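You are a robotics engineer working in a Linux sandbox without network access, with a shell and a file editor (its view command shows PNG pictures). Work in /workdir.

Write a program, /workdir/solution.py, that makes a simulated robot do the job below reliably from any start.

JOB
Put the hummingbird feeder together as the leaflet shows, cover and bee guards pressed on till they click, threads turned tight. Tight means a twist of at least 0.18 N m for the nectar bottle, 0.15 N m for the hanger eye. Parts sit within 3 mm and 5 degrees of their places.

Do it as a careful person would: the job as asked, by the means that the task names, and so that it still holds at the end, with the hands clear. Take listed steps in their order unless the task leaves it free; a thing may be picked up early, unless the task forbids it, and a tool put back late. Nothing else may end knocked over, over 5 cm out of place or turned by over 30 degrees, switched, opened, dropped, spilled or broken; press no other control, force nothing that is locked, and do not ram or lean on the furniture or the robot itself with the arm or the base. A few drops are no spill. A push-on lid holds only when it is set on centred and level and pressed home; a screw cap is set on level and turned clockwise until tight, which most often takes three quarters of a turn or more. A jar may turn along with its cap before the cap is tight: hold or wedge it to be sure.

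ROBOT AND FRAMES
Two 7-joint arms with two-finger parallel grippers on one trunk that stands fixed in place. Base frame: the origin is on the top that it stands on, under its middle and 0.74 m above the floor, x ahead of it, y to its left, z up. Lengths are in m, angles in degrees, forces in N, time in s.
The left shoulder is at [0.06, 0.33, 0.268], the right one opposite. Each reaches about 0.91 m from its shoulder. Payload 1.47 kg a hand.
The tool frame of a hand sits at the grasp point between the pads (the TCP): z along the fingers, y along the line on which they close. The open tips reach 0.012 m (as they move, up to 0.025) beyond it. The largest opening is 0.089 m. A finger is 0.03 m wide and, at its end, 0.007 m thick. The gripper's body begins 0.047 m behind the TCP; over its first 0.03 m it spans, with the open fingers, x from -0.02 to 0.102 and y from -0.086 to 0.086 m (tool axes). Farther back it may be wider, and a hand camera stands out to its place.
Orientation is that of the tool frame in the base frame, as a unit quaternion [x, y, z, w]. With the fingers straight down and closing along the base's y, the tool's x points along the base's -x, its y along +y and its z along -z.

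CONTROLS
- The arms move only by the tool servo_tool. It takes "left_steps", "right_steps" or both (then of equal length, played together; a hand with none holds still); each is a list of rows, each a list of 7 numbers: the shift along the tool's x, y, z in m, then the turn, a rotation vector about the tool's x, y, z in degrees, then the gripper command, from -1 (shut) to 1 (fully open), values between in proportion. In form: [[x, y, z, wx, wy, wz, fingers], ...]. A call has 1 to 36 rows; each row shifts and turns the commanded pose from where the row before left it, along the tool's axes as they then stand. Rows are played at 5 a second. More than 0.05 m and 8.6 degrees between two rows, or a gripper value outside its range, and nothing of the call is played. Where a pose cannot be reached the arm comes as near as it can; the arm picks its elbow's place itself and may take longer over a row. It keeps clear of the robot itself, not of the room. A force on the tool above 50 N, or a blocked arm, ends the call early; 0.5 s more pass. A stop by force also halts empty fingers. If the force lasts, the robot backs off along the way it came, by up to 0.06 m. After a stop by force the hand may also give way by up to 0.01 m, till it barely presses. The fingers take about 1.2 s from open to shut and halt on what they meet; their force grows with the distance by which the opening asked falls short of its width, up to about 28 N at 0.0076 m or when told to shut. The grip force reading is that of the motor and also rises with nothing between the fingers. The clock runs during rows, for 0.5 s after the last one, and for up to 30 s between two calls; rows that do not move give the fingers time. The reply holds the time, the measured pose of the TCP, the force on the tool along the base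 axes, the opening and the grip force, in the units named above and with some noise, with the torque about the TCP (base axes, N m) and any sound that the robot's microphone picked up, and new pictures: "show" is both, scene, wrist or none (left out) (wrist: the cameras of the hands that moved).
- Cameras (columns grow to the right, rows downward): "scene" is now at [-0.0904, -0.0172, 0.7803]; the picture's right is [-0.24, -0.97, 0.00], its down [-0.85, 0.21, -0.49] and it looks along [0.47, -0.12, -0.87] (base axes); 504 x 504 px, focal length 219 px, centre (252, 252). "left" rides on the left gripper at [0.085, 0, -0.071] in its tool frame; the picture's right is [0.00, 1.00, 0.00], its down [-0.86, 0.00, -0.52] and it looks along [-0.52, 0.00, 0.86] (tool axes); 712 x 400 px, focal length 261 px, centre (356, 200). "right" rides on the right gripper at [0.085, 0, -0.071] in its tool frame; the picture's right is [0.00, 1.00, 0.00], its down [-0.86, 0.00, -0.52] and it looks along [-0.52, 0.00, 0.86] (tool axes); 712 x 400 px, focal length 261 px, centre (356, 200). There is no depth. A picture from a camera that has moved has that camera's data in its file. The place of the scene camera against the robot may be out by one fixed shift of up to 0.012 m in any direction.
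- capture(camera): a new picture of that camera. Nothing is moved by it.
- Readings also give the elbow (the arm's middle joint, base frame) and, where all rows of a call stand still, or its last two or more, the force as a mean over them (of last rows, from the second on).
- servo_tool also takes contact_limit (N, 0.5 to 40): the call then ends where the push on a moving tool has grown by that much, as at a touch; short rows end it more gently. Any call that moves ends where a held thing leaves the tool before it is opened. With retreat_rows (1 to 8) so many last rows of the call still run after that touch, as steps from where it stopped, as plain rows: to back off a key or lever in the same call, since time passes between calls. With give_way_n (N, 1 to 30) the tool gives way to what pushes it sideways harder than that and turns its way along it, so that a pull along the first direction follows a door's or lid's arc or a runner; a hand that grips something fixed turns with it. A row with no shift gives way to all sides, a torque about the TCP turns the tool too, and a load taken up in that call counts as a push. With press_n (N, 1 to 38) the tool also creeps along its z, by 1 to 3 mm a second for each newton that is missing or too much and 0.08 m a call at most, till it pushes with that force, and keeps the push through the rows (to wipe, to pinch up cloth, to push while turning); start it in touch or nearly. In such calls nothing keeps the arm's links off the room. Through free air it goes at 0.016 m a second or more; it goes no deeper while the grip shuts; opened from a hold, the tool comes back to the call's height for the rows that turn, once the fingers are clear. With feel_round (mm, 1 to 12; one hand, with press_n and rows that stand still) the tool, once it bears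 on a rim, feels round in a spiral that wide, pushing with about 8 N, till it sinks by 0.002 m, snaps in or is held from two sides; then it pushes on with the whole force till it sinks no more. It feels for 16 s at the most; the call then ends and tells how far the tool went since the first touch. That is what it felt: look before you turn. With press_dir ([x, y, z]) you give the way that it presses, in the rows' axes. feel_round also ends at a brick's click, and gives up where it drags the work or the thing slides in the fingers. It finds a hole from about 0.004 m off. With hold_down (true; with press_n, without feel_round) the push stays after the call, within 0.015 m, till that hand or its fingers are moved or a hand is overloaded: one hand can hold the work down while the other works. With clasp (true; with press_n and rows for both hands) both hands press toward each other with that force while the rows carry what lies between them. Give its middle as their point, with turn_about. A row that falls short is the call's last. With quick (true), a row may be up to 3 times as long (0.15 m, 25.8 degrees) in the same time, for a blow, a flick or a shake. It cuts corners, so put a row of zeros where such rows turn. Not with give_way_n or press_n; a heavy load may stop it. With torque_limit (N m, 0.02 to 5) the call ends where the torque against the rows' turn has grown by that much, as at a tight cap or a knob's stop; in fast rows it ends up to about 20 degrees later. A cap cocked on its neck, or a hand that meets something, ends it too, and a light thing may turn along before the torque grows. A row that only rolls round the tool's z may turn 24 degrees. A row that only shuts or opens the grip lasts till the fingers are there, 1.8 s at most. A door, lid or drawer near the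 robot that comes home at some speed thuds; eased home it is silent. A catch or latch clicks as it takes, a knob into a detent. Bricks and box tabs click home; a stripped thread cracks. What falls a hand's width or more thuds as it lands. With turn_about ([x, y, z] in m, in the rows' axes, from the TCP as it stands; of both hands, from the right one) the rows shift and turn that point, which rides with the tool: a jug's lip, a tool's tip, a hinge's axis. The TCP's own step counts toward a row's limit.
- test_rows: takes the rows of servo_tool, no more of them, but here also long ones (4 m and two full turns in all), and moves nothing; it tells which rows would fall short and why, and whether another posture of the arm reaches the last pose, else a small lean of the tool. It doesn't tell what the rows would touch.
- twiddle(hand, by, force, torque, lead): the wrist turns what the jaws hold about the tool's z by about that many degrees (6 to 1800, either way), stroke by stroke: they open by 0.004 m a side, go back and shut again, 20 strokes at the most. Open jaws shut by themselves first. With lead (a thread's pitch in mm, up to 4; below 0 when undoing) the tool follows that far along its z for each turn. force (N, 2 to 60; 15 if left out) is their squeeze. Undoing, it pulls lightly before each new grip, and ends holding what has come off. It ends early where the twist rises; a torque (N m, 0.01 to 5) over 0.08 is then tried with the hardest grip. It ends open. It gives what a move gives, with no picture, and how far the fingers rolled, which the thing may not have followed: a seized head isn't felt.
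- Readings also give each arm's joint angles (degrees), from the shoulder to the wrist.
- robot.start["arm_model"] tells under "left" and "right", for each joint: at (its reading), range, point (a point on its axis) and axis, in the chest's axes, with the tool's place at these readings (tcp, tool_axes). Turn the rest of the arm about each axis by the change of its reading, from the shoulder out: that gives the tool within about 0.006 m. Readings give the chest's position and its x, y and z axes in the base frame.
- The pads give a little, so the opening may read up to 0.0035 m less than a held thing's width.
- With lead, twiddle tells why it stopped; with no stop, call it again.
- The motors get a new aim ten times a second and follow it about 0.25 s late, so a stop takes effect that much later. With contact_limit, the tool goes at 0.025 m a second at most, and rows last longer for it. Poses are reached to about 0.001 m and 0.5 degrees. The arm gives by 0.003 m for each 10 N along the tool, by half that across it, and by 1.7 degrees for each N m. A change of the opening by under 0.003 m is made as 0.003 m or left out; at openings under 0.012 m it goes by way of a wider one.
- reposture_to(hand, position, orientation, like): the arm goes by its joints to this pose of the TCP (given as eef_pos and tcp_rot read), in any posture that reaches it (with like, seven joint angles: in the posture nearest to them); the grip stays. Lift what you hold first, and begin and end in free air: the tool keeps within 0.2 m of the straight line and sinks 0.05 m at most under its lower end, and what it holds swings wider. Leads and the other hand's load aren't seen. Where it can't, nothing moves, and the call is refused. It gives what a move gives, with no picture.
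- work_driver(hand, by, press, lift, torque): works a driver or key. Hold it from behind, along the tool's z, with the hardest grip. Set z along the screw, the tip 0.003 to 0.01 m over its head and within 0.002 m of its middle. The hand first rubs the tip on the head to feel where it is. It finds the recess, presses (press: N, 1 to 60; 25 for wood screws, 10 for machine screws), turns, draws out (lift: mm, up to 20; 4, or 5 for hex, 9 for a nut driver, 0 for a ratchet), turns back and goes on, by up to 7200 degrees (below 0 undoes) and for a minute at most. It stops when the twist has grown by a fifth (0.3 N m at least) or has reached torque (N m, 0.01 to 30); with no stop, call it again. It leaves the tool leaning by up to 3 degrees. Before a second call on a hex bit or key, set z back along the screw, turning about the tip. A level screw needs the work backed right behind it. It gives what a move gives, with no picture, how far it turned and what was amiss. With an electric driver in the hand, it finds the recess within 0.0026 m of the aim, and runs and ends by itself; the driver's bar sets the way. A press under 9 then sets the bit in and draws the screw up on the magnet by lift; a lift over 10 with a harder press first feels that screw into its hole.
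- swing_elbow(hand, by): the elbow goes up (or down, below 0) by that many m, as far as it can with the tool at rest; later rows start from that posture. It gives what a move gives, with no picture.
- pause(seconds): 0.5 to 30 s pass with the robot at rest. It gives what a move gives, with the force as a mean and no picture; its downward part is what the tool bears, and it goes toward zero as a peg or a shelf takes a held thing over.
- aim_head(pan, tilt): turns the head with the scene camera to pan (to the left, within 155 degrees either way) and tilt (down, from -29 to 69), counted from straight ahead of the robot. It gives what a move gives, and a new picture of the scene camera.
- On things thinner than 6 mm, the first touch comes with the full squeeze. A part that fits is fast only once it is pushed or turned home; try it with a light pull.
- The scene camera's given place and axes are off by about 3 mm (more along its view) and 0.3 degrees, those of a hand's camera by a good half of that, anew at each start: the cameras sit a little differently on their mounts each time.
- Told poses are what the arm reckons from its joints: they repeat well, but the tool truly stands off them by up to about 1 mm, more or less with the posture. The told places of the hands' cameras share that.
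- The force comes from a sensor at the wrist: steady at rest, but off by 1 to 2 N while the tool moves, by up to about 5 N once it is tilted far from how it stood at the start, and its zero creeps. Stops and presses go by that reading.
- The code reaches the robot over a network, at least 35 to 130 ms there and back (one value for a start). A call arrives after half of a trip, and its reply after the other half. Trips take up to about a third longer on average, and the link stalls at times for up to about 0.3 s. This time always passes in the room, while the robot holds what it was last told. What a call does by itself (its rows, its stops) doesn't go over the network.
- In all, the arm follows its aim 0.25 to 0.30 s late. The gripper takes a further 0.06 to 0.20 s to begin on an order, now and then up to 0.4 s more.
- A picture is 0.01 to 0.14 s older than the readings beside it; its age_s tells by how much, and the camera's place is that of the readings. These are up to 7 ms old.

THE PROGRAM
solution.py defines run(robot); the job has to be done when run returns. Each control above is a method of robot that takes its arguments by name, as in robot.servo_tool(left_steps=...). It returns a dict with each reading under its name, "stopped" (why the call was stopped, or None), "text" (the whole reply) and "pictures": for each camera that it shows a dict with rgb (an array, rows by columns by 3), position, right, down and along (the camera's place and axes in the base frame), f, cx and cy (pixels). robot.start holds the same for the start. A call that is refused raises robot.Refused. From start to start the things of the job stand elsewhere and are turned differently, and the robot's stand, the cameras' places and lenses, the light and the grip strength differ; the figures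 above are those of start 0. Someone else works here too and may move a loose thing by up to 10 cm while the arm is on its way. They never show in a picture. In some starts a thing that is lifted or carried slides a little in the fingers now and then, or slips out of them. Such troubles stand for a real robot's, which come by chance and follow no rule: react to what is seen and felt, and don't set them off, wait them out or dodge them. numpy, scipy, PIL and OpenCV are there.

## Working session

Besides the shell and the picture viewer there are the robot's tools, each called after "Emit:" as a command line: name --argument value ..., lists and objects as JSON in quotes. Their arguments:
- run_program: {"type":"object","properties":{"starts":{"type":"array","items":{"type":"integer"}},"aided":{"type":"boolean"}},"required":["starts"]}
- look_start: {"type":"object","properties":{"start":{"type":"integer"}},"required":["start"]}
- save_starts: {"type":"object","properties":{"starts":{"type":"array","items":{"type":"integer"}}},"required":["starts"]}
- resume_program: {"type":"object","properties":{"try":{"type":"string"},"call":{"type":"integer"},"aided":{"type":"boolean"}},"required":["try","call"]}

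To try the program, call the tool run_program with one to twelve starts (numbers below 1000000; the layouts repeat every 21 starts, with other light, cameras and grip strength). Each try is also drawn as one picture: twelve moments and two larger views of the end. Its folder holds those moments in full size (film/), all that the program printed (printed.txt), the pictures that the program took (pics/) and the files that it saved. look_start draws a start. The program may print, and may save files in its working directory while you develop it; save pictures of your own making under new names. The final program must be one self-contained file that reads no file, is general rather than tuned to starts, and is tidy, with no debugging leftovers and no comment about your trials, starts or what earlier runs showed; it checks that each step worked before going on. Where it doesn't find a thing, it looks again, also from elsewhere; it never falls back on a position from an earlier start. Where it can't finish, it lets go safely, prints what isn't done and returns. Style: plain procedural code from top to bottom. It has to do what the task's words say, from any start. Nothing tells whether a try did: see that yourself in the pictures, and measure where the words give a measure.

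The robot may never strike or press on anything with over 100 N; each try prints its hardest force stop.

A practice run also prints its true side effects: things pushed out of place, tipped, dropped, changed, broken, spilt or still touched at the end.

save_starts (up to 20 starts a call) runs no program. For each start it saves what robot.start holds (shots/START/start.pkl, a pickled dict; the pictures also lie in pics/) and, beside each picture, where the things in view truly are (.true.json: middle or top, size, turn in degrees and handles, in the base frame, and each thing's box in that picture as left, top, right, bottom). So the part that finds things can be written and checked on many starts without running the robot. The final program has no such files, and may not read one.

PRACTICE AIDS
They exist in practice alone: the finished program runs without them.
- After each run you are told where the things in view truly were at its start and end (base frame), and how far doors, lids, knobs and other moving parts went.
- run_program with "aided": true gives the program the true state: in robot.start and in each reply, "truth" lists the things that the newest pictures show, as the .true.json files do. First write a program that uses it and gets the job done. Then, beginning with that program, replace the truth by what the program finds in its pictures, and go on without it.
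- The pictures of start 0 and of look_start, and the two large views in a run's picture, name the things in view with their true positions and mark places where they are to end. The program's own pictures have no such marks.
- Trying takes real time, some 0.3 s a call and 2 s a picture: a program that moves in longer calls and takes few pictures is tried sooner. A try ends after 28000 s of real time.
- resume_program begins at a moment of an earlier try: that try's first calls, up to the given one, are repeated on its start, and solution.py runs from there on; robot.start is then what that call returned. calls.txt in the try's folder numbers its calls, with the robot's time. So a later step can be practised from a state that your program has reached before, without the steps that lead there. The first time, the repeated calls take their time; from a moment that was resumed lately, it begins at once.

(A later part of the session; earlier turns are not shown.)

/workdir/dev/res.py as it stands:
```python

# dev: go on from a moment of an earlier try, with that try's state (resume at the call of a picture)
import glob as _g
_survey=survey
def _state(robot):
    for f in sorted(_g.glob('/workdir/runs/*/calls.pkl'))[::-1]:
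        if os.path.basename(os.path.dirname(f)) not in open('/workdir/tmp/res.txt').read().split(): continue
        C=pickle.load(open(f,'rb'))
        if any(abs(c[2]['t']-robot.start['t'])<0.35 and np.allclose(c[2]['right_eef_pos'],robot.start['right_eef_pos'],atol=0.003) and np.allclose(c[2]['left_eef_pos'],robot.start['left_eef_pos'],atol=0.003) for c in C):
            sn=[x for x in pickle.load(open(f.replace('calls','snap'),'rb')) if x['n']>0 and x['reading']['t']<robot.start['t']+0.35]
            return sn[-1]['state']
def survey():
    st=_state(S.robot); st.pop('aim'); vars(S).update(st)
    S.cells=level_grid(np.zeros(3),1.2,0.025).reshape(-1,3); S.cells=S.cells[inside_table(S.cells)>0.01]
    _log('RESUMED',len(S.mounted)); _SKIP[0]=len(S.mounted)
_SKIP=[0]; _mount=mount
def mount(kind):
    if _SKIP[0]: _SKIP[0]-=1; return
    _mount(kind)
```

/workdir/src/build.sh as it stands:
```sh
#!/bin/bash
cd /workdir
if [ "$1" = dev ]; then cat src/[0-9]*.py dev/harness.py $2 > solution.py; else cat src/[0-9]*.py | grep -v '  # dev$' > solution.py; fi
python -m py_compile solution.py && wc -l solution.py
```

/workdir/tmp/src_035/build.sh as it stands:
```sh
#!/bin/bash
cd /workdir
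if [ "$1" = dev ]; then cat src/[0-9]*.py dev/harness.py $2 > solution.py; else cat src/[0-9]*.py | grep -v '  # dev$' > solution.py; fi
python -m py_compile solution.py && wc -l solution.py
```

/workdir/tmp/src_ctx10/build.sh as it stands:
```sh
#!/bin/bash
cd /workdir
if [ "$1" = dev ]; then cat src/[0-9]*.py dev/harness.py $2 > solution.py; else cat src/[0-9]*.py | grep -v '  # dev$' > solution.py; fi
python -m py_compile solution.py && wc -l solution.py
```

```bash
cd /workdir; echo "044_start178 044_start185 043_start166 044_start184" > tmp/res.txt; src/build.sh dev dev/res.py; cat dev/lg.sh; grep -n "> mount\|INJECT\|SETBACK" runs/044_start178/log.txt | head -40; grep -n "> mount\|INJECT\|SETBACK" runs/044_start185/log.txt | head -60
```

```text
2450 solution.py
#!/bin/bash
# lg.sh run from to
f=$(ls -d /workdir/runs/$1* | head -1)/log.txt
awk -v a=${2:-0} -v b=${3:-99999} '$1>=a && $1<=b' $f | grep -v -E "${4:-hover err|believed feeder|dots fit|feeder outline|> recover|TEXT heard: snap}" | cut -c1-${5:-170} | sed 's/  */ /g'
7:  42.4 c33 p13 > mount ring ========= ((co -12 26) (mo 67 7) (fl 36 25) (fl 60 27) (fl 43 35) (bo -18 13) (ri 52 13) (ba 31 13) (ey 18 20) (gu 28 37) (gu 15 4) (gu 27 26) (fl 76 28) (fl 79 22) (gu 0 14) (gu 19 28))
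21:  89.6 c59 p17 > mount cover ========= 
30: 119.3 c76 p18 INJECT cover [-3.8,131.3,238.1] [13.8,-9.4,-6.7]
33: 124.0 c79 p18 SETBACK the cover slipped
36: 127.3 c82 p19 > mount cover ========= 
61: 203.4 c128 p24 > mount flower ========= 
69: 224.4 c142 p25 INJECT flower [528.9,220.1,131.8] [-15.3,-6.1,3.2]
72: 228.7 c145 p25 SETBACK the flower slipped
75: 231.8 c148 p26 > mount flower ========= 
90: 265.3 c171 p29 > mount flower ========= 
104: 298.8 c194 p32 > mount flower ========= 
111: 313.7 c204 p33 INJECT flower [333.7,179.7,127.9] [-14.1,-9.9,1.3]
113: 317.9 c207 p33 SETBACK the flower slipped
116: 321.1 c210 p34 > mount flower ========= 
130: 365.5 c239 p37 > mount flower ========= 
153: 438.1 c285 p43 > mount flower ========= 
179: 592.1 c390 p76 SETBACK the flower is nowhere to be seen
181: 594.2 c393 p77 > mount flower ========= 
210: 734.5 c499 p110 SETBACK the flower is nowhere to be seen
212: 736.6 c502 p111 > mount flower ========= 
229: 820.2 c576 p142 SETBACK the flower is nowhere to be seen
231: 822.2 c579 p143 > mount flower ========= 
249: 899.0 c652 p174 SETBACK the flower is nowhere to be seen
251: 901.1 c655 p175 > mount flower ========= 
270:1075.6 c738 p188 SETBACK the flower cannot be gripped from above
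272:1078.0 c741 p189 > mount flower ========= 
293:1200.0 c831 p221 SETBACK the flower is nowhere to be seen
7:  41.1 c34 p13 > mount ring ========= ((ba 38 -12) (ri 58 -30) (mo 65 -48) (ey 33 2) (gu 50 -2) (fl 56 -9) (fl 63 -10) (fl 82 -27) (gu 40 4) (gu 43 14) (fl 45 3) (fl 48 10) (co 17 0) (gu 21 22) (gu 13 20) (bo 10 19))
21:  88.8 c60 p17 > mount cover ========= 
37: 126.8 c84 p20 > mount flower ========= 
51: 162.7 c109 p23 > mount flower ========= 
65: 198.2 c134 p26 > mount flower ========= 
79: 232.9 c158 p29 > mount flower ========= 
93: 270.2 c183 p32 > mount flower ========= 
102: 292.6 c198 p34 INJECT flower [788.,-273.2,109.5] [-8.46,0.27,3.15]
104: 296.7 c201 p34 SETBACK the flower slipped
107: 299.7 c204 p35 > mount flower ========= 
113: 313.4 c214 p36 INJECT flower [782.2,-273.5,104.8] [5.25,-0.02,4.]
115: 317.5 c217 p36 SETBACK the flower slipped
118: 320.5 c220 p37 > mount flower ========= 
140: 385.8 c263 p42 > mount guard ========= 
147: 402.9 c274 p43 INJECT guard [431.6,-117.6,134.5] [-9.2,-9.4,-0.]
149: 407.0 c277 p43 SETBACK the guard slipped
152: 410.0 c280 p44 > mount guard ========= 
169: 444.1 c304 p47 > mount guard ========= 
176: 461.2 c315 p48 INJECT guard [426.4,118.2,112.2] [-3.9,-17.,4.5]
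178: 465.4 c318 p48 SETBACK the guard slipped
181: 468.4 c321 p49 > mount guard ========= 
185: 473.9 c325 p50 SETBACK the guard lies otherwise than it seemed
187: 476.0 c328 p51 > mount guard ========= 
221: 596.2 c402 p58 > mount guard ========= 
238: 633.2 c427 p61 > mount guard ========= 
255: 669.6 c452 p64 > mount guard ========= 
271: 755.2 c528 p95 SETBACK the guard is nowhere to be seen
273: 757.0 c531 p96 > mount guard ========= 
299: 895.4 c644 p129 SETBACK the guard is nowhere to be seen
301: 897.4 c647 p130 > mount guard ========= 
317: 973.5 c720 p161 SETBACK the guard is nowhere to be seen
319: 975.6 c723 p162 > mount guard ========= 
335:1051.5 c795 p193 SETBACK the guard is nowhere to be seen
337:1053.5 c798 p194 > mount guard ========= 
353:1127.6 c869 p225 SETBACK the guard is nowhere to be seen
```

Emit:
resume_program --try "044_start178" --call 285 --aided true

```text
start 178: the program ran to its end; ended at 1403 s after 603 calls; force stops 0; side effects: none; picture: runs/045_start178/film.png
truly, at the start (base frame, m): feeder basin middle [0.309, 0.127, 0.017], turned 174.0 degrees; perch ring middle [0.519, 0.132, 0.006], turned -178.0 degrees; feeder flower middle [0.598, 0.267, 0.004], turned 131.0 degrees; feeder flower middle [0.786, 0.217, 0.004], turned 38.0 degrees; feeder flower middle [0.426, 0.348, 0.004], turned 28.0 degrees; feeder flower middle [0.36, 0.247, 0.004], turned 88.0 degrees; ant moat middle [0.669, 0.072, 0.007], turned -91.0 degrees; feeder cover middle [-0.11, 0.262, 0.018], turned -48.0 degrees; nectar bottle middle [-0.177, 0.059, 0.026], turned 90.0 degrees; hanger eye middle [0.151, 0.19, 0.011], turned -64.0 degrees; leaflet middle [0.497, -0.129, 0.133], turned 176.0 degrees
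truly, at the end (base frame, m): feeder basin middle [0.549, 0.224, 0.017], turned 160.0 degrees; perch ring middle [0.55, 0.224, 0.014], turned 160.0 degrees; feeder flower middle [0.586, 0.25, 0.042], turned 90.0 degrees; feeder flower middle [0.503, 0.225, 0.042], turned 51.0 degrees; feeder flower middle [0.536, 0.267, 0.042], turned -20.0 degrees; feeder flower middle [0.534, 0.181, 0.042], turned 53.0 degrees; feeder flower middle [0.585, 0.196, 0.042], turned 54.0 degrees; ant moat middle [0.548, 0.223, 0.18], turned -134.0 degrees; feeder cover middle [0.549, 0.224, 0.041], turned 160.0 degrees; bee guard middle [0.535, 0.268, 0.053], turned -87.0 degrees; bee guard middle [0.586, 0.25, 0.053], turned -153.0 degrees; bee guard middle [0.533, 0.18, 0.053], turned -123.0 degrees; bee guard middle [0.503, 0.225, 0.053], turned -98.0 degrees; bee guard middle [0.585, 0.196, 0.053], turned 166.0 degrees; nectar bottle middle [0.549, 0.224, 0.113], turned 12.0 degrees; hanger eye middle [0.549, 0.224, 0.204], turned 16.0 degrees
Setback: the left arm did not get through.
The feeder is assembled.
t 1403.3 calls 603 pics 71 cpu 72
```

```bash
cd /workdir; dev/lg.sh 045_start178 0 900 | head -70
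```

```text
 438.3 c0 p0 RESUMED 6
 438.3 c0 p0 > mount flower ========= 
 438.3 c0 p0 > shift flower 4
 438.3 c0 p0 > follow left 1 [53.3,-7.4,3.,145.5,0.6,41.9,153.]
 457.8 c9 p0 NEW basin [308.,125.,17.] tilt 0
 457.8 c9 p0 NEW flower [338.,160.,42.] tilt 180
 457.8 c9 p0 NEW flower [322.,173.,47.] tilt 24
 457.8 c9 p0 NEW moat [669.,72.,7.] tilt 0
 457.8 c9 p0 NEW guard [149.,41.,7.] tilt 0
 457.8 c9 p0 NEW bottle [-177.,59.,26.] tilt 90
 457.8 c9 p0 NEW eye [151.,190.,11.] tilt 90
 457.8 c9 p0 NEW leaflet [497.,-129.,133.] tilt 0
 457.8 c9 p1 > shift flower 4
 457.8 c9 p1 > follow left 1 [50.,-10.2,2.9,148.4,0.8,41.8,115.5]
 477.3 c18 p2 > shift flower 4
 477.3 c18 p2 > follow left 1 [112.,-43.6,0.,111.6,0.,112.1,114.4]
 481.4 c20 p2 > follow right 1 [72.,17.6,0.1,114.,-0.,48.4,-66.]
 501.1 c30 p2 NEW guard [278.,368.,7.] tilt 0
 501.1 c30 p2 NEW guard [267.,266.,7.] tilt 0
 501.1 c30 p2 NEW guard [190.,280.,7.] tilt 0
 501.1 c30 p3 > search flower
 511.0 c34 p6 > follow left 1 [140.,-30.5,0.,104.3,0.,106.1,110.6]
 512.8 c35 p6 > follow right 2 [84.,8.4,0.,66.,0.,105.6,-50.]
 517.5 c40 p6 NEW guard [-3.,140.,7.] tilt 0
 521.5 c42 p8 > follow right 1 [70.,8.4,0.,66.,0.,105.6,-50.]
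 527.6 c47 p10 > follow right 1 [56.,8.4,0.,66.,0.,105.6,-50.]
 532.5 c52 p12 > follow left 3 [-42.,8.4,0.,66.,0.,105.6,108.8]
 545.8 c59 p12 > follow right 1 [98.,8.4,0.,66.,0.,105.6,-50.]
 551.9 c64 p14 > follow left 1 [0.,8.4,0.,66.,0.,105.6,50.]
 558.9 c69 p16 > follow left 1 [-14.,8.4,0.,66.,0.,105.6,50.]
 563.4 c74 p18 > follow right 1 [42.,8.4,0.,66.,0.,105.6,-50.]
 568.9 c79 p20 > follow left 1 [-42.,-30.5,0.,104.3,0.,106.1,50.]
 576.5 c85 p22 > follow left 1 [-14.,-43.6,0.,111.6,0.,112.1,50.2]
 578.1 c86 p22 > follow right 1 [84.,8.4,0.,66.,0.,105.6,50.]
 584.5 c91 p24 > follow right 1 [14.,8.4,0.,66.,0.,105.6,140.]
 591.4 c96 p26 > follow left 1 [70.,-14.5,0.,91.6,0.,102.9,50.]
 600.0 c102 p28 > follow right 1 [28.,8.4,0.,66.,0.,105.6,140.]
 606.2 c107 p30 > follow left 1 [70.,-14.5,0.,91.6,0.,102.9,50.]
 610.7 c112 p32 > follow right 1 [14.,8.4,0.,66.,0.,105.6,137.5]
 612.8 c113 p32 > follow left 1 [28.,8.4,0.,66.,0.,105.6,140.]
 617.7 c117 p34 > pick_up basin [0.31,0.13] left lean 0 cost 0.00812 [40.4,-17.9,1.6,150.4,0.7,47.6,144.]
 619.4 c118 p34 > follow left 1 [40.4,-17.9,1.6,150.4,0.7,47.6,144.]
 632.1 c127 p35 gripped basin w 49.0 tcp [308.5,125.7,72.2] F 26.9
 652.6 c139 p35 > set_down (left right) (1)
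 652.6 c139 p35 > follow left 1 [12.,10.3,0.1,116.4,-0.,53.2,138.]
 657.8 c143 p35 NEW flower [565.,269.,127.] tilt 180
 657.8 c143 p35 NEW flower [398.,170.,4.] tilt 0
 668.9 c148 p36 > pick_up flower [0.4,0.17] left lean 0 cost 0.15 [23.9,-2.8,4.9,145.4,0.4,37.4,118.5]
 670.6 c149 p36 > follow left 1 [23.9,-2.8,4.9,145.4,0.4,37.4,118.5]
 673.1 c152 p36 NEW basin [550.,225.,17.] tilt 0
 673.1 c152 p36 NEW flower [565.,269.,42.] tilt 180
 673.1 c152 p37 examine flower (([397.8,170.2] 0.697 0.92) ([397.8,170.3] 0.698 0.92))
 678.7 c155 p37 gripped flower w 27.7 tcp [397.9,170.3,26.4] F 27.3
 681.3 c157 p37 > put_on flower left
 681.3 c157 p37 > follow left 1 [6.,6.8,2.5,125.2,-0.6,48.1,-45.]
 687.1 c161 p38 true-believed load (tool axes) [0.5,0.27,0.4] tilt 0
 700.3 c167 p38 home at 37.8
 705.2 c172 p39 shows flower 0.823
 705.2 c172 p39 > mount guard ========= 
 705.2 c172 p39 > pick_up guard [0.27,0.27] right lean 0 cost 0.423 [73.,39.1,0.5,83.9,-0.3,57.,91.5]
 707.7 c173 p39 > follow left 2 [112.,-59.1,0.,154.8,0.,84.3,-44.3]
 713.0 c176 p39 > follow right 1 [73.,39.1,0.5,83.9,-0.3,57.,91.5]
 716.7 c180 p40 examine guard (([266.8,265.5] 0.917 0.988) ([266.8,265.5] 0.917 0.988))
 723.0 c183 p40 gripped guard w 15.5 tcp [266.7,265.4,28.8] F 27.9
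 725.4 c185 p40 > put_on guard right
 725.4 c185 p40 > follow right 1 [47.9,54.7,2.2,50.2,-1.8,75.2,7.5]
 728.8 c188 p41 true-believed load (tool axes) [-0.37,0.58,-0.] tilt 0
 728.8 c188 p41 slide guard 0 0.493 0.493
 739.7 c194 p41 home at 46.8
 741.8 c195 p41 click? 20 1 45.2 (-2.7 -3.4 18.3)
```

View /workdir/runs/045_start178/film.png

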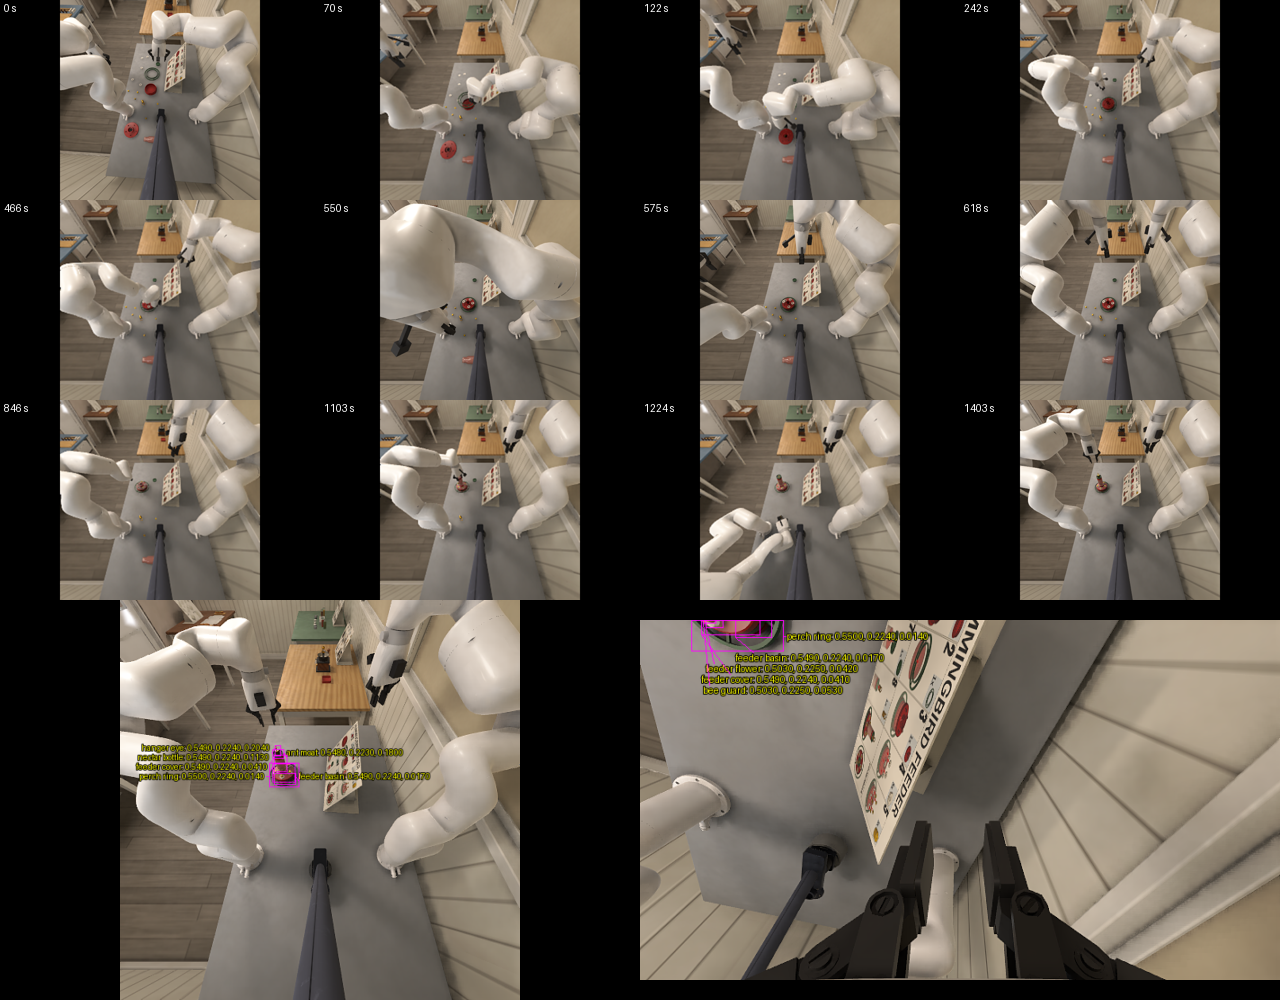

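```bash
cd /workdir; grep -n -B8 -A8 "SETBACK" runs/045_start178/log.txt | cut -c1-170 | sed 's/  */ /g'
```

```text
218-1179.0 c465 p64 > follow left 3 [43.7,-36.2,89.8,157.3,0.1,71.7,150.]
219-1185.6 c470 p64 REFUSED [28.7,-20.2,57.7,161.9,-82.8,70.4,12.2] [33.8,-25.7,68.7,174.,-101.4,70.7,41.4]
220-1186.9 c472 p64 REFUSED [31.5,-22.3,62.9,168.,-92.5,71.4,27.2] [33.8,-25.7,68.7,174.,-101.4,70.7,41.4]
221-1186.9 c473 p64 REFUSED [31.5,-22.3,62.9,168.,-92.5,71.4,27.2] [32.6,-24.,65.8,171.,-97.,71.,34.3]
222-1188.6 c474 p64 STRAYED left [45.7,-16.8,52.,171.3,-99.4,79.,33.2]
223-1188.6 c474 p64 > follow left 2 [43.7,-36.2,89.8,157.3,0.1,71.7,150.]
224-1195.4 c480 p65 examine eye (([175.9,202.4] 0.99 0.783) ([175.9,202.4] 0.99 0.783))
225-1195.4 c481 p65 TEXT left hand out of reach, approached as far as the arm can: row 3 (row 3: the arm would meet the robot's body; short by 0.028 m and 0.0 degrees)
226:1196.9 c481 p65 SETBACK the left arm did not get through
227-1196.9 c481 p65 > recover
228-1201.0 c485 p66 > mount eye ========= 
229-1201.0 c485 p66 > shift eye 4
230-1201.0 c485 p66 > pick_up eye [0.18,0.2] left lean 66 cost 2.08 [-147.7,64.9,-77.,148.2,19.6,81.8,117.]
231-1204.2 c486 p66 > follow left 3 [-147.7,64.9,-77.,148.2,19.6,81.8,117.]
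232-1218.3 c495 p67 examine eye (([175.9,202.1] 0.825 0.79) ([175.9,202.1] 0.825 0.79))
233-1224.2 c498 p67 gripped eye w 22.0 tcp [145.9,188.1,28.8] F 27.6
234-1226.6 c500 p67 > set_down (left) (1)
```

Emit:
resume_program --try "044_start185" --call 452 --aided true

```text
start 185: the program ran to its end; ended at 1438 s after 496 calls; force stops 0; side effects: none; picture: runs/046_start185/film.png
truly, at the start (base frame, m): feeder basin middle [0.381, -0.12, 0.017], turned 110.0 degrees; perch ring middle [0.578, -0.295, 0.006], turned 33.0 degrees; feeder flower middle [0.814, -0.269, 0.004], turned -10.0 degrees; feeder flower middle [0.626, -0.101, 0.004], turned -136.0 degrees; feeder flower middle [0.452, 0.031, 0.004], turned 153.0 degrees; feeder flower middle [0.557, -0.087, 0.004], turned 90.0 degrees; feeder flower middle [0.476, 0.097, 0.004], turned -123.0 degrees; ant moat middle [0.647, -0.477, 0.007], turned -60.0 degrees; feeder cover middle [0.171, -0.002, 0.018], turned -140.0 degrees; bee guard middle [0.503, -0.02, 0.007], turned 28.0 degrees; bee guard middle [0.427, 0.137, 0.007], turned 175.0 degrees; bee guard middle [0.399, 0.045, 0.007], turned -13.0 degrees; nectar bottle middle [0.03, 0.156, 0.026], turned 26.0 degrees; hanger eye middle [0.338, 0.047, 0.011], turned 155.0 degrees; leaflet middle [0.327, -0.462, 0.133], turned 131.0 degrees
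truly, at the end (base frame, m): feeder basin middle [0.228, 0.124, 0.017], turned 32.0 degrees; perch ring middle [0.228, 0.125, 0.014], turned -47.0 degrees; feeder flower middle [0.182, 0.12, 0.042], turned -14.0 degrees; feeder flower middle [0.21, 0.167, 0.042], turned -158.0 degrees; feeder flower middle [0.219, 0.079, 0.042], turned 61.0 degrees; feeder flower middle [0.263, 0.155, 0.042], turned 58.0 degrees; feeder flower middle [0.268, 0.101, 0.042], turned -159.0 degrees; ant moat middle [0.228, 0.124, 0.18], turned -6.0 degrees; feeder cover middle [0.228, 0.124, 0.041], turned 95.0 degrees; bee guard middle [0.268, 0.101, 0.053], turned 48.0 degrees; bee guard middle [0.218, 0.079, 0.053], turned -105.0 degrees; bee guard middle [0.263, 0.155, 0.053], turned 33.0 degrees; bee guard middle [0.183, 0.12, 0.053], turned -128.0 degrees; bee guard middle [0.21, 0.167, 0.053], turned -101.0 degrees; nectar bottle middle [0.228, 0.124, 0.113], turned 41.0 degrees; hanger eye middle [0.228, 0.124, 0.204], turned -151.0 degrees
Setback: the guard lies otherwise than it seemed.
Setback: the guard lies otherwise than it seemed.
Setback: the guard lies otherwise than it seemed.
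Setback: the left arm did not get through.
The feeder is assembled.
t 1437.8 calls 496 pics 68 cpu 68
```

```bash
cd /workdir; dev/lg.sh 046_start185 0 1200 'hover err|believed feeder|dots fit|feeder outline|> recover|TEXT heard: snap|follow|home at|click|shows|slide' | head -110
```

```text
 669.7 c0 p0 RESUMED 11
 669.7 c0 p0 > mount guard ========= 
 669.7 c0 p0 > search guard
 669.7 c1 p0 NEW basin [381.,-121.,17.] tilt 0
 669.7 c1 p0 NEW moat [647.,-477.,7.] tilt 0
 669.7 c1 p0 NEW guard [438.,-104.,44.] tilt 180
 669.7 c1 p0 NEW bottle [30.,156.,26.] tilt 90
 669.7 c1 p0 NEW eye [338.,47.,11.] tilt 90
 755.1 c76 p31 > pick_up basin [0.38,-0.12] left lean 0 cost 0.00847 [57.2,18.,-1.,108.6,0.4,53.5,49.5]
 766.7 c84 p32 gripped basin w 48.8 tcp [381.5,-120.5,73.9] F 27.4
 789.2 c97 p32 > set_down (left right) (1)
 793.5 c101 p32 NEW guard [487.,-104.,7.] tilt 180
 804.3 c106 p33 > search guard
 804.3 c107 p33 NEW basin [225.,127.,17.] tilt 0
 819.3 c114 p38 > pick_up guard [0.49,-0.1] right lean 0 cost 0.0839 [30.,16.5,0.,119.6,-0.,43.9,138.]
 826.3 c119 p38 NEW leaflet [327.,-462.,133.] tilt 0
 826.3 c119 p39 examine guard (([486.5,-104.9] 0.836 0.925) ([486.5,-104.9] 0.836 0.925))
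 826.3 c119 p39 SETBACK the guard lies otherwise than it seemed
 828.4 c122 p40 > mount guard ========= 
 828.4 c122 p40 > shift guard 5
 828.4 c122 p40 > pick_up guard [0.49,-0.1] right lean 62 cost 0.683 [61.3,46.2,-5.8,85.8,-40.4,94.1,142.5]
 838.4 c129 p41 examine guard (([486.5,-104.4] 0.915 0.988) ([486.5,-104.4] 0.915 0.988))
 844.1 c132 p41 gripped guard w 15.5 tcp [483.,-92.9,29.2] F 28.1
 846.4 c134 p41 > set_down (left right) (0)
 866.1 c146 p42 > shift guard 6
 866.1 c146 p42 > pick_up guard [0.36,-0.1] left lean 62 cost 0.938 [88.2,28.2,-0.8,117.4,-65.8,72.,144.]
 883.6 c156 p42 NEW guard [333.,-96.,7.] tilt 180
 883.6 c156 p43 examine guard (([328.7,-92.2] 0 0.952) ([332.5,-97.5] 0.875 0.975))
 883.6 c156 p43 SETBACK the guard lies otherwise than it seemed
 886.3 c159 p44 > mount guard ========= 
 886.3 c159 p44 > shift guard 6
 886.3 c159 p44 > pick_up guard [0.33,-0.1] left lean 62 cost 0.976 [90.3,20.,-1.2,130.4,-75.7,65.2,147.]
 891.8 c163 p45 examine guard (([332.4,-97.5] 0.935 0.973) ([332.4,-97.5] 0.935 0.973))
 897.7 c166 p45 gripped guard w 15.5 tcp [319.9,-97.4,28.8] F 27.9
 899.9 c168 p45 > set_down (left right) (0)
 918.2 c179 p46 > shift guard 7
 918.2 c179 p46 > pick_up guard [0.23,-0.08] right lean 62 cost 1.3 [105.5,32.4,-18.8,111.1,-21.2,92.3,154.5]
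 941.5 c192 p46 NEW guard [213.,-44.,8.] tilt 90
 941.5 c192 p47 examine guard (([227.6,-74.5] 0 0) ([210.,-37.2] 0.981 0.967))
 941.5 c192 p47 SETBACK the guard lies otherwise than it seemed
 944.1 c195 p48 > mount guard ========= 
 944.1 c195 p48 > shift bottle None
 944.1 c195 p48 > pick_up bottle [0.1,0.19] left lean 45 cost 1.82 [48.9,-34.8,89.5,142.9,7.7,78.2,153.]
 962.1 c205 p49 examine bottle (([97.5,187.8] 0.819 0.986) ([97.5,187.8] 0.819 0.986))
 968.8 c208 p49 gripped bottle w 50.7 tcp [15.9,150.9,38.] F 27.4
 969.9 c210 p49 STOP servo_tool stopped in row 3 (left hand): the arm was blocked; the commanded pose is now the measured one
 971.3 c210 p49 SETBACK the left arm did not get through
 971.3 c210 p49 > set_down (left) (1 0)
 999.1 c225 p50 > mount guard ========= 
 999.1 c225 p50 > shift guard 7
 999.1 c225 p50 > pick_up guard [0.21,-0.04] left lean 30 cost 0.964 [93.4,9.7,-4.5,129.9,-31.9,57.7,135.]
1022.9 c231 p50 NEW bottle [349.,-100.,76.] tilt 0
1022.9 c231 p51 examine guard (([210.1,-38.1] 1 0.991) ([210.,-38.1] 1 0.989))
1030.2 c234 p51 gripped guard w 13.3 tcp [211.8,-46.4,31.4] F 28.2
1032.4 c236 p51 > set_down (left right) (0)
1051.4 c246 p52 > shift guard 8
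1051.4 c246 p52 > pick_up guard [0.23,-0.08] right lean 62 cost 1.3 [105.5,32.4,-18.8,111.1,-21.2,92.3,154.5]
1068.7 c258 p52 NEW guard [229.,-81.,8.] tilt 90
1068.7 c258 p53 examine guard (([233.4,-86.6] 1 0.978) ([233.4,-86.6] 1 0.98))
1075.2 c261 p53 gripped guard w 15.5 tcp [223.6,-70.6,28.3] F 28.0
1077.4 c263 p53 > set_down (left right) (1)
1096.7 c275 p54 > pick_up guard [0.22,-0.08] right lean 0 cost 0.325 [57.6,-24.9,-1.6,165.4,-1.,39.5,-9.]
1102.5 c280 p54 NEW guard [228.,-69.,7.] tilt 0
1102.5 c280 p55 examine guard (([227.8,-68.7] 0.951 0.996) ([227.8,-68.7] 0.951 0.996))
1108.2 c283 p55 gripped guard w 15.9 tcp [227.8,-68.8,28.1] F 28.0
1110.5 c285 p55 > put_on guard right
1114.5 c288 p56 true-believed load (tool axes) [-0.14,0.03,1.1] tilt 0
1132.3 c300 p57 > mount bottle ========= 
1132.3 c300 p57 > pick_up bottle [0.35,-0.1] right lean 0 cost 0.0745 [38.6,-22.6,-1.5,139.3,-0.6,63.3,-28.5]
1137.2 c304 p58 examine bottle (([349.6,-99.6] 0.788 0.983) ([349.6,-99.6] 0.779 0.982))
1144.9 c307 p58 gripped bottle w 51.4 tcp [349.5,-99.6,123.9] F 27.1
1147.1 c309 p58 > put_on bottle right
1152.5 c313 p59 true-believed load (tool axes) [-1.01,-0.09,-8.1] tilt 0
1169.5 c321 p59 stroke False 43.8 [0.3,-1.2,6.7,-0.16,0.12,0.02]
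1178.0 c328 p59 WIDTH servo_tool 51.4 52.2
1182.9 c329 p59 stroke False 42.2 [0.2,0.6,5.8,0.05,0.11,0.03]
1191.5 c336 p59 WIDTH servo_tool 52.2 51.4
1196.0 c337 p59 stroke False 40.4 [0.6,-1.8,7.3,-0.18,0.2,0.04]
```

View /workdir/runs/046_start185/film.png

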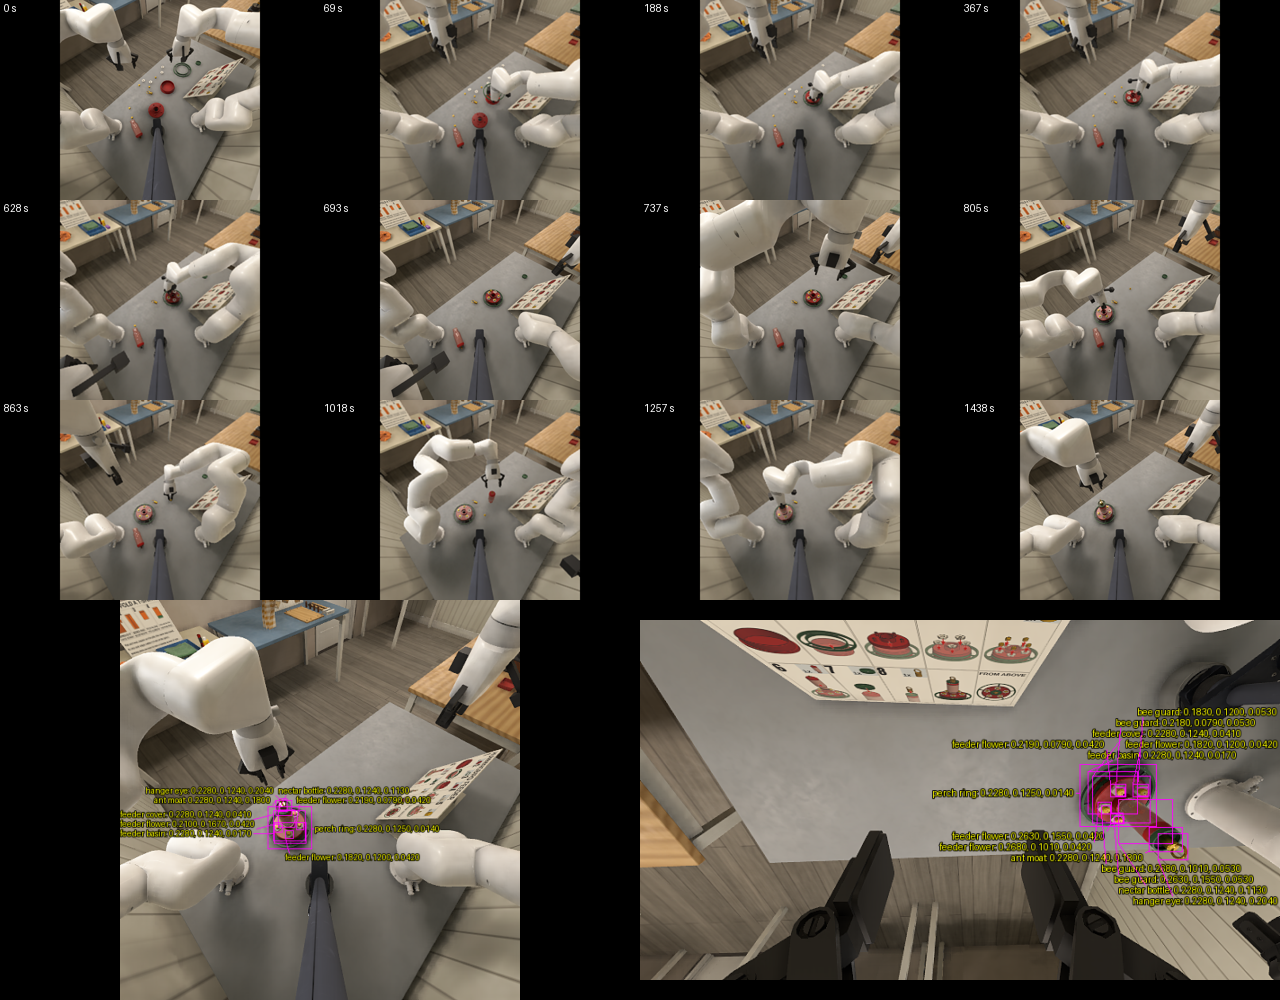

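```bash
cd /workdir; dev/lg.sh 044_start177 880 1250 'believed feeder|dots fit|feeder outline|> recover|TEXT heard: snap|follow' | head -70; echo ------; grep -n "SETBACK" runs/044_start188/log.txt runs/044_start182/log.txt | cut -c1-150 | head -20
```

```text
 885.0 c587 p73 examine eye (([85.9,-50.2] 1 0.774) ([85.9,-50.1] 1 0.774))
 890.7 c590 p73 gripped eye w 22.1 tcp [106.8,-26.1,30.5] F 27.8
 893.0 c592 p73 > set_down (left right) (1)
 894.5 c593 p73 INJECT eye [136.7,-18.5,101.1] [2.65,0.84,0.03]
 894.5 c594 p73 WIDTH servo_tool 22.1 0
 898.6 c596 p73 SETBACK the eye slipped
 901.7 c599 p73 NEW eye [132.,-16.,11.] tilt 90
 901.7 c599 p74 > mount eye ========= 
 901.7 c599 p74 > shift eye inf
 901.7 c599 p74 > pick_up eye [0.11,-0.03] right lean 57 cost 0.879 [39.,43.5,25.6,90.7,5.1,101.7,-154.5]
 908.6 c603 p75 examine eye (([110.7,-33.7] 0.695 0.754) ([110.8,-33.7] 0.695 0.754))
 914.7 c606 p75 gripped eye w 21.2 tcp [133.8,-11.6,30.4] F 28.1
 917.0 c608 p75 > set_down (left right) (1)
 936.7 c620 p76 > pick_up eye [0.32,0.02] left lean 0 cost 0.0929 [46.9,-7.8,-0.5,141.9,-0.1,45.9,-49.5]
 945.2 c627 p76 NEW eye [324.,25.,27.] tilt 0
 945.2 c627 p77 examine eye (([326.2,31.9] 0.342 0.723) ([326.1,32.3] 0.38 0.723))
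 952.1 c630 p77 gripped eye w 4.8 tcp [325.6,32.5,57.6] F 26.4
 955.3 c632 p77 > put_on eye left
 960.7 c636 p78 true-believed load (tool axes) [12.9,0.3,-0.6] tilt 0
 960.7 c636 p78 slide eye -1 0.487 0.487
 960.7 c636 p78 stud share 1
 964.5 c639 p78 hover err [0.13,-0.47]
 966.5 c640 p78 touch at 188.8
 968.2 c641 p78 pressed to 188.7
 971.1 c644 p78 hover err [1.08,1.97]
 974.3 c645 p78 touch at 186.7
 975.9 c646 p78 pressed to 185.9
 978.8 c649 p78 hover err [-0.64,-1.5]
 980.8 c650 p78 touch at 188.8
 982.4 c651 p78 pressed to 188.7
 985.3 c654 p78 hover err [1.07,-0.01]
 988.4 c655 p78 touch at 186.5
 990.0 c656 p78 pressed to 185.9
 992.9 c659 p78 hover err [-2.44,-0.58]
 994.6 c660 p78 touch at 188.9
 996.2 c661 p78 pressed to 188.8
 999.1 c664 p78 hover err [0.88,-0.71]
1001.3 c665 p78 touch at 188.6
1003.0 c666 p78 pressed to 188.6
1005.9 c669 p78 hover err [-1.02,1.19]
1008.9 c670 p78 touch at 186.5
1010.5 c671 p78 pressed to 185.9
1013.4 c674 p78 hover err [1.36,1.87]
1016.4 c675 p78 touch at 186.7
1018.1 c676 p78 pressed to 185.9
1021.0 c679 p78 hover err [3.26,1.43]
1024.0 c680 p78 touch at 186.5
1025.6 c681 p78 pressed to 186.3
1028.7 c684 p78 hover err [2.79,-0.98]
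1031.5 c685 p78 touch at 186.7
1033.1 c686 p78 pressed to 186.4
1036.0 c689 p78 hover err [1.12,-2.77]
1037.7 c690 p78 touch at 188.8
1039.3 c691 p78 pressed to 188.7
1042.2 c694 p78 hover err [-0.08,-2.47]
1044.3 c695 p78 touch at 188.5
1046.0 c696 p78 pressed to 188.5
1048.9 c699 p78 hover err [-1.55,-2.34]
1051.3 c700 p78 touch at 188.8
1053.0 c701 p78 pressed to 188.8
1055.9 c704 p78 hover err [-2.18,-0.97]
1057.7 c705 p78 touch at 188.7
1059.3 c706 p78 pressed to 188.7
1062.2 c709 p78 hover err [-2.78,0.47]
1064.3 c710 p78 touch at 188.5
1066.0 c711 p78 pressed to 188.5
1068.9 c714 p78 hover err [-1.58,2.67]
1071.9 c715 p78 touch at 186.5
1073.5 c716 p78 pressed to 186.2
1076.5 c719 p78 hover err [-0.98,2.57]
------
runs/044_start188/log.txt:17:  63.4 c48 p15 SETBACK the ring slipped
runs/044_start188/log.txt:76: 243.8 c168 p27 SETBACK the flower slipped
runs/044_start188/log.txt:132: 374.7 c261 p38 SETBACK the flower slipped
runs/044_start188/log.txt:142: 406.8 c279 p41 SETBACK the fingers came down on something at the flower
runs/044_start188/log.txt:222: 634.8 c426 p56 SETBACK the guard slid in the fingers
runs/044_start182/log.txt:12:  57.2 c41 p14 SETBACK the grip on the ring is 0 mm wide
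runs/044_start182/log.txt:23:  77.2 c60 p18 SETBACK the ring cannot be mounted with this grip
```

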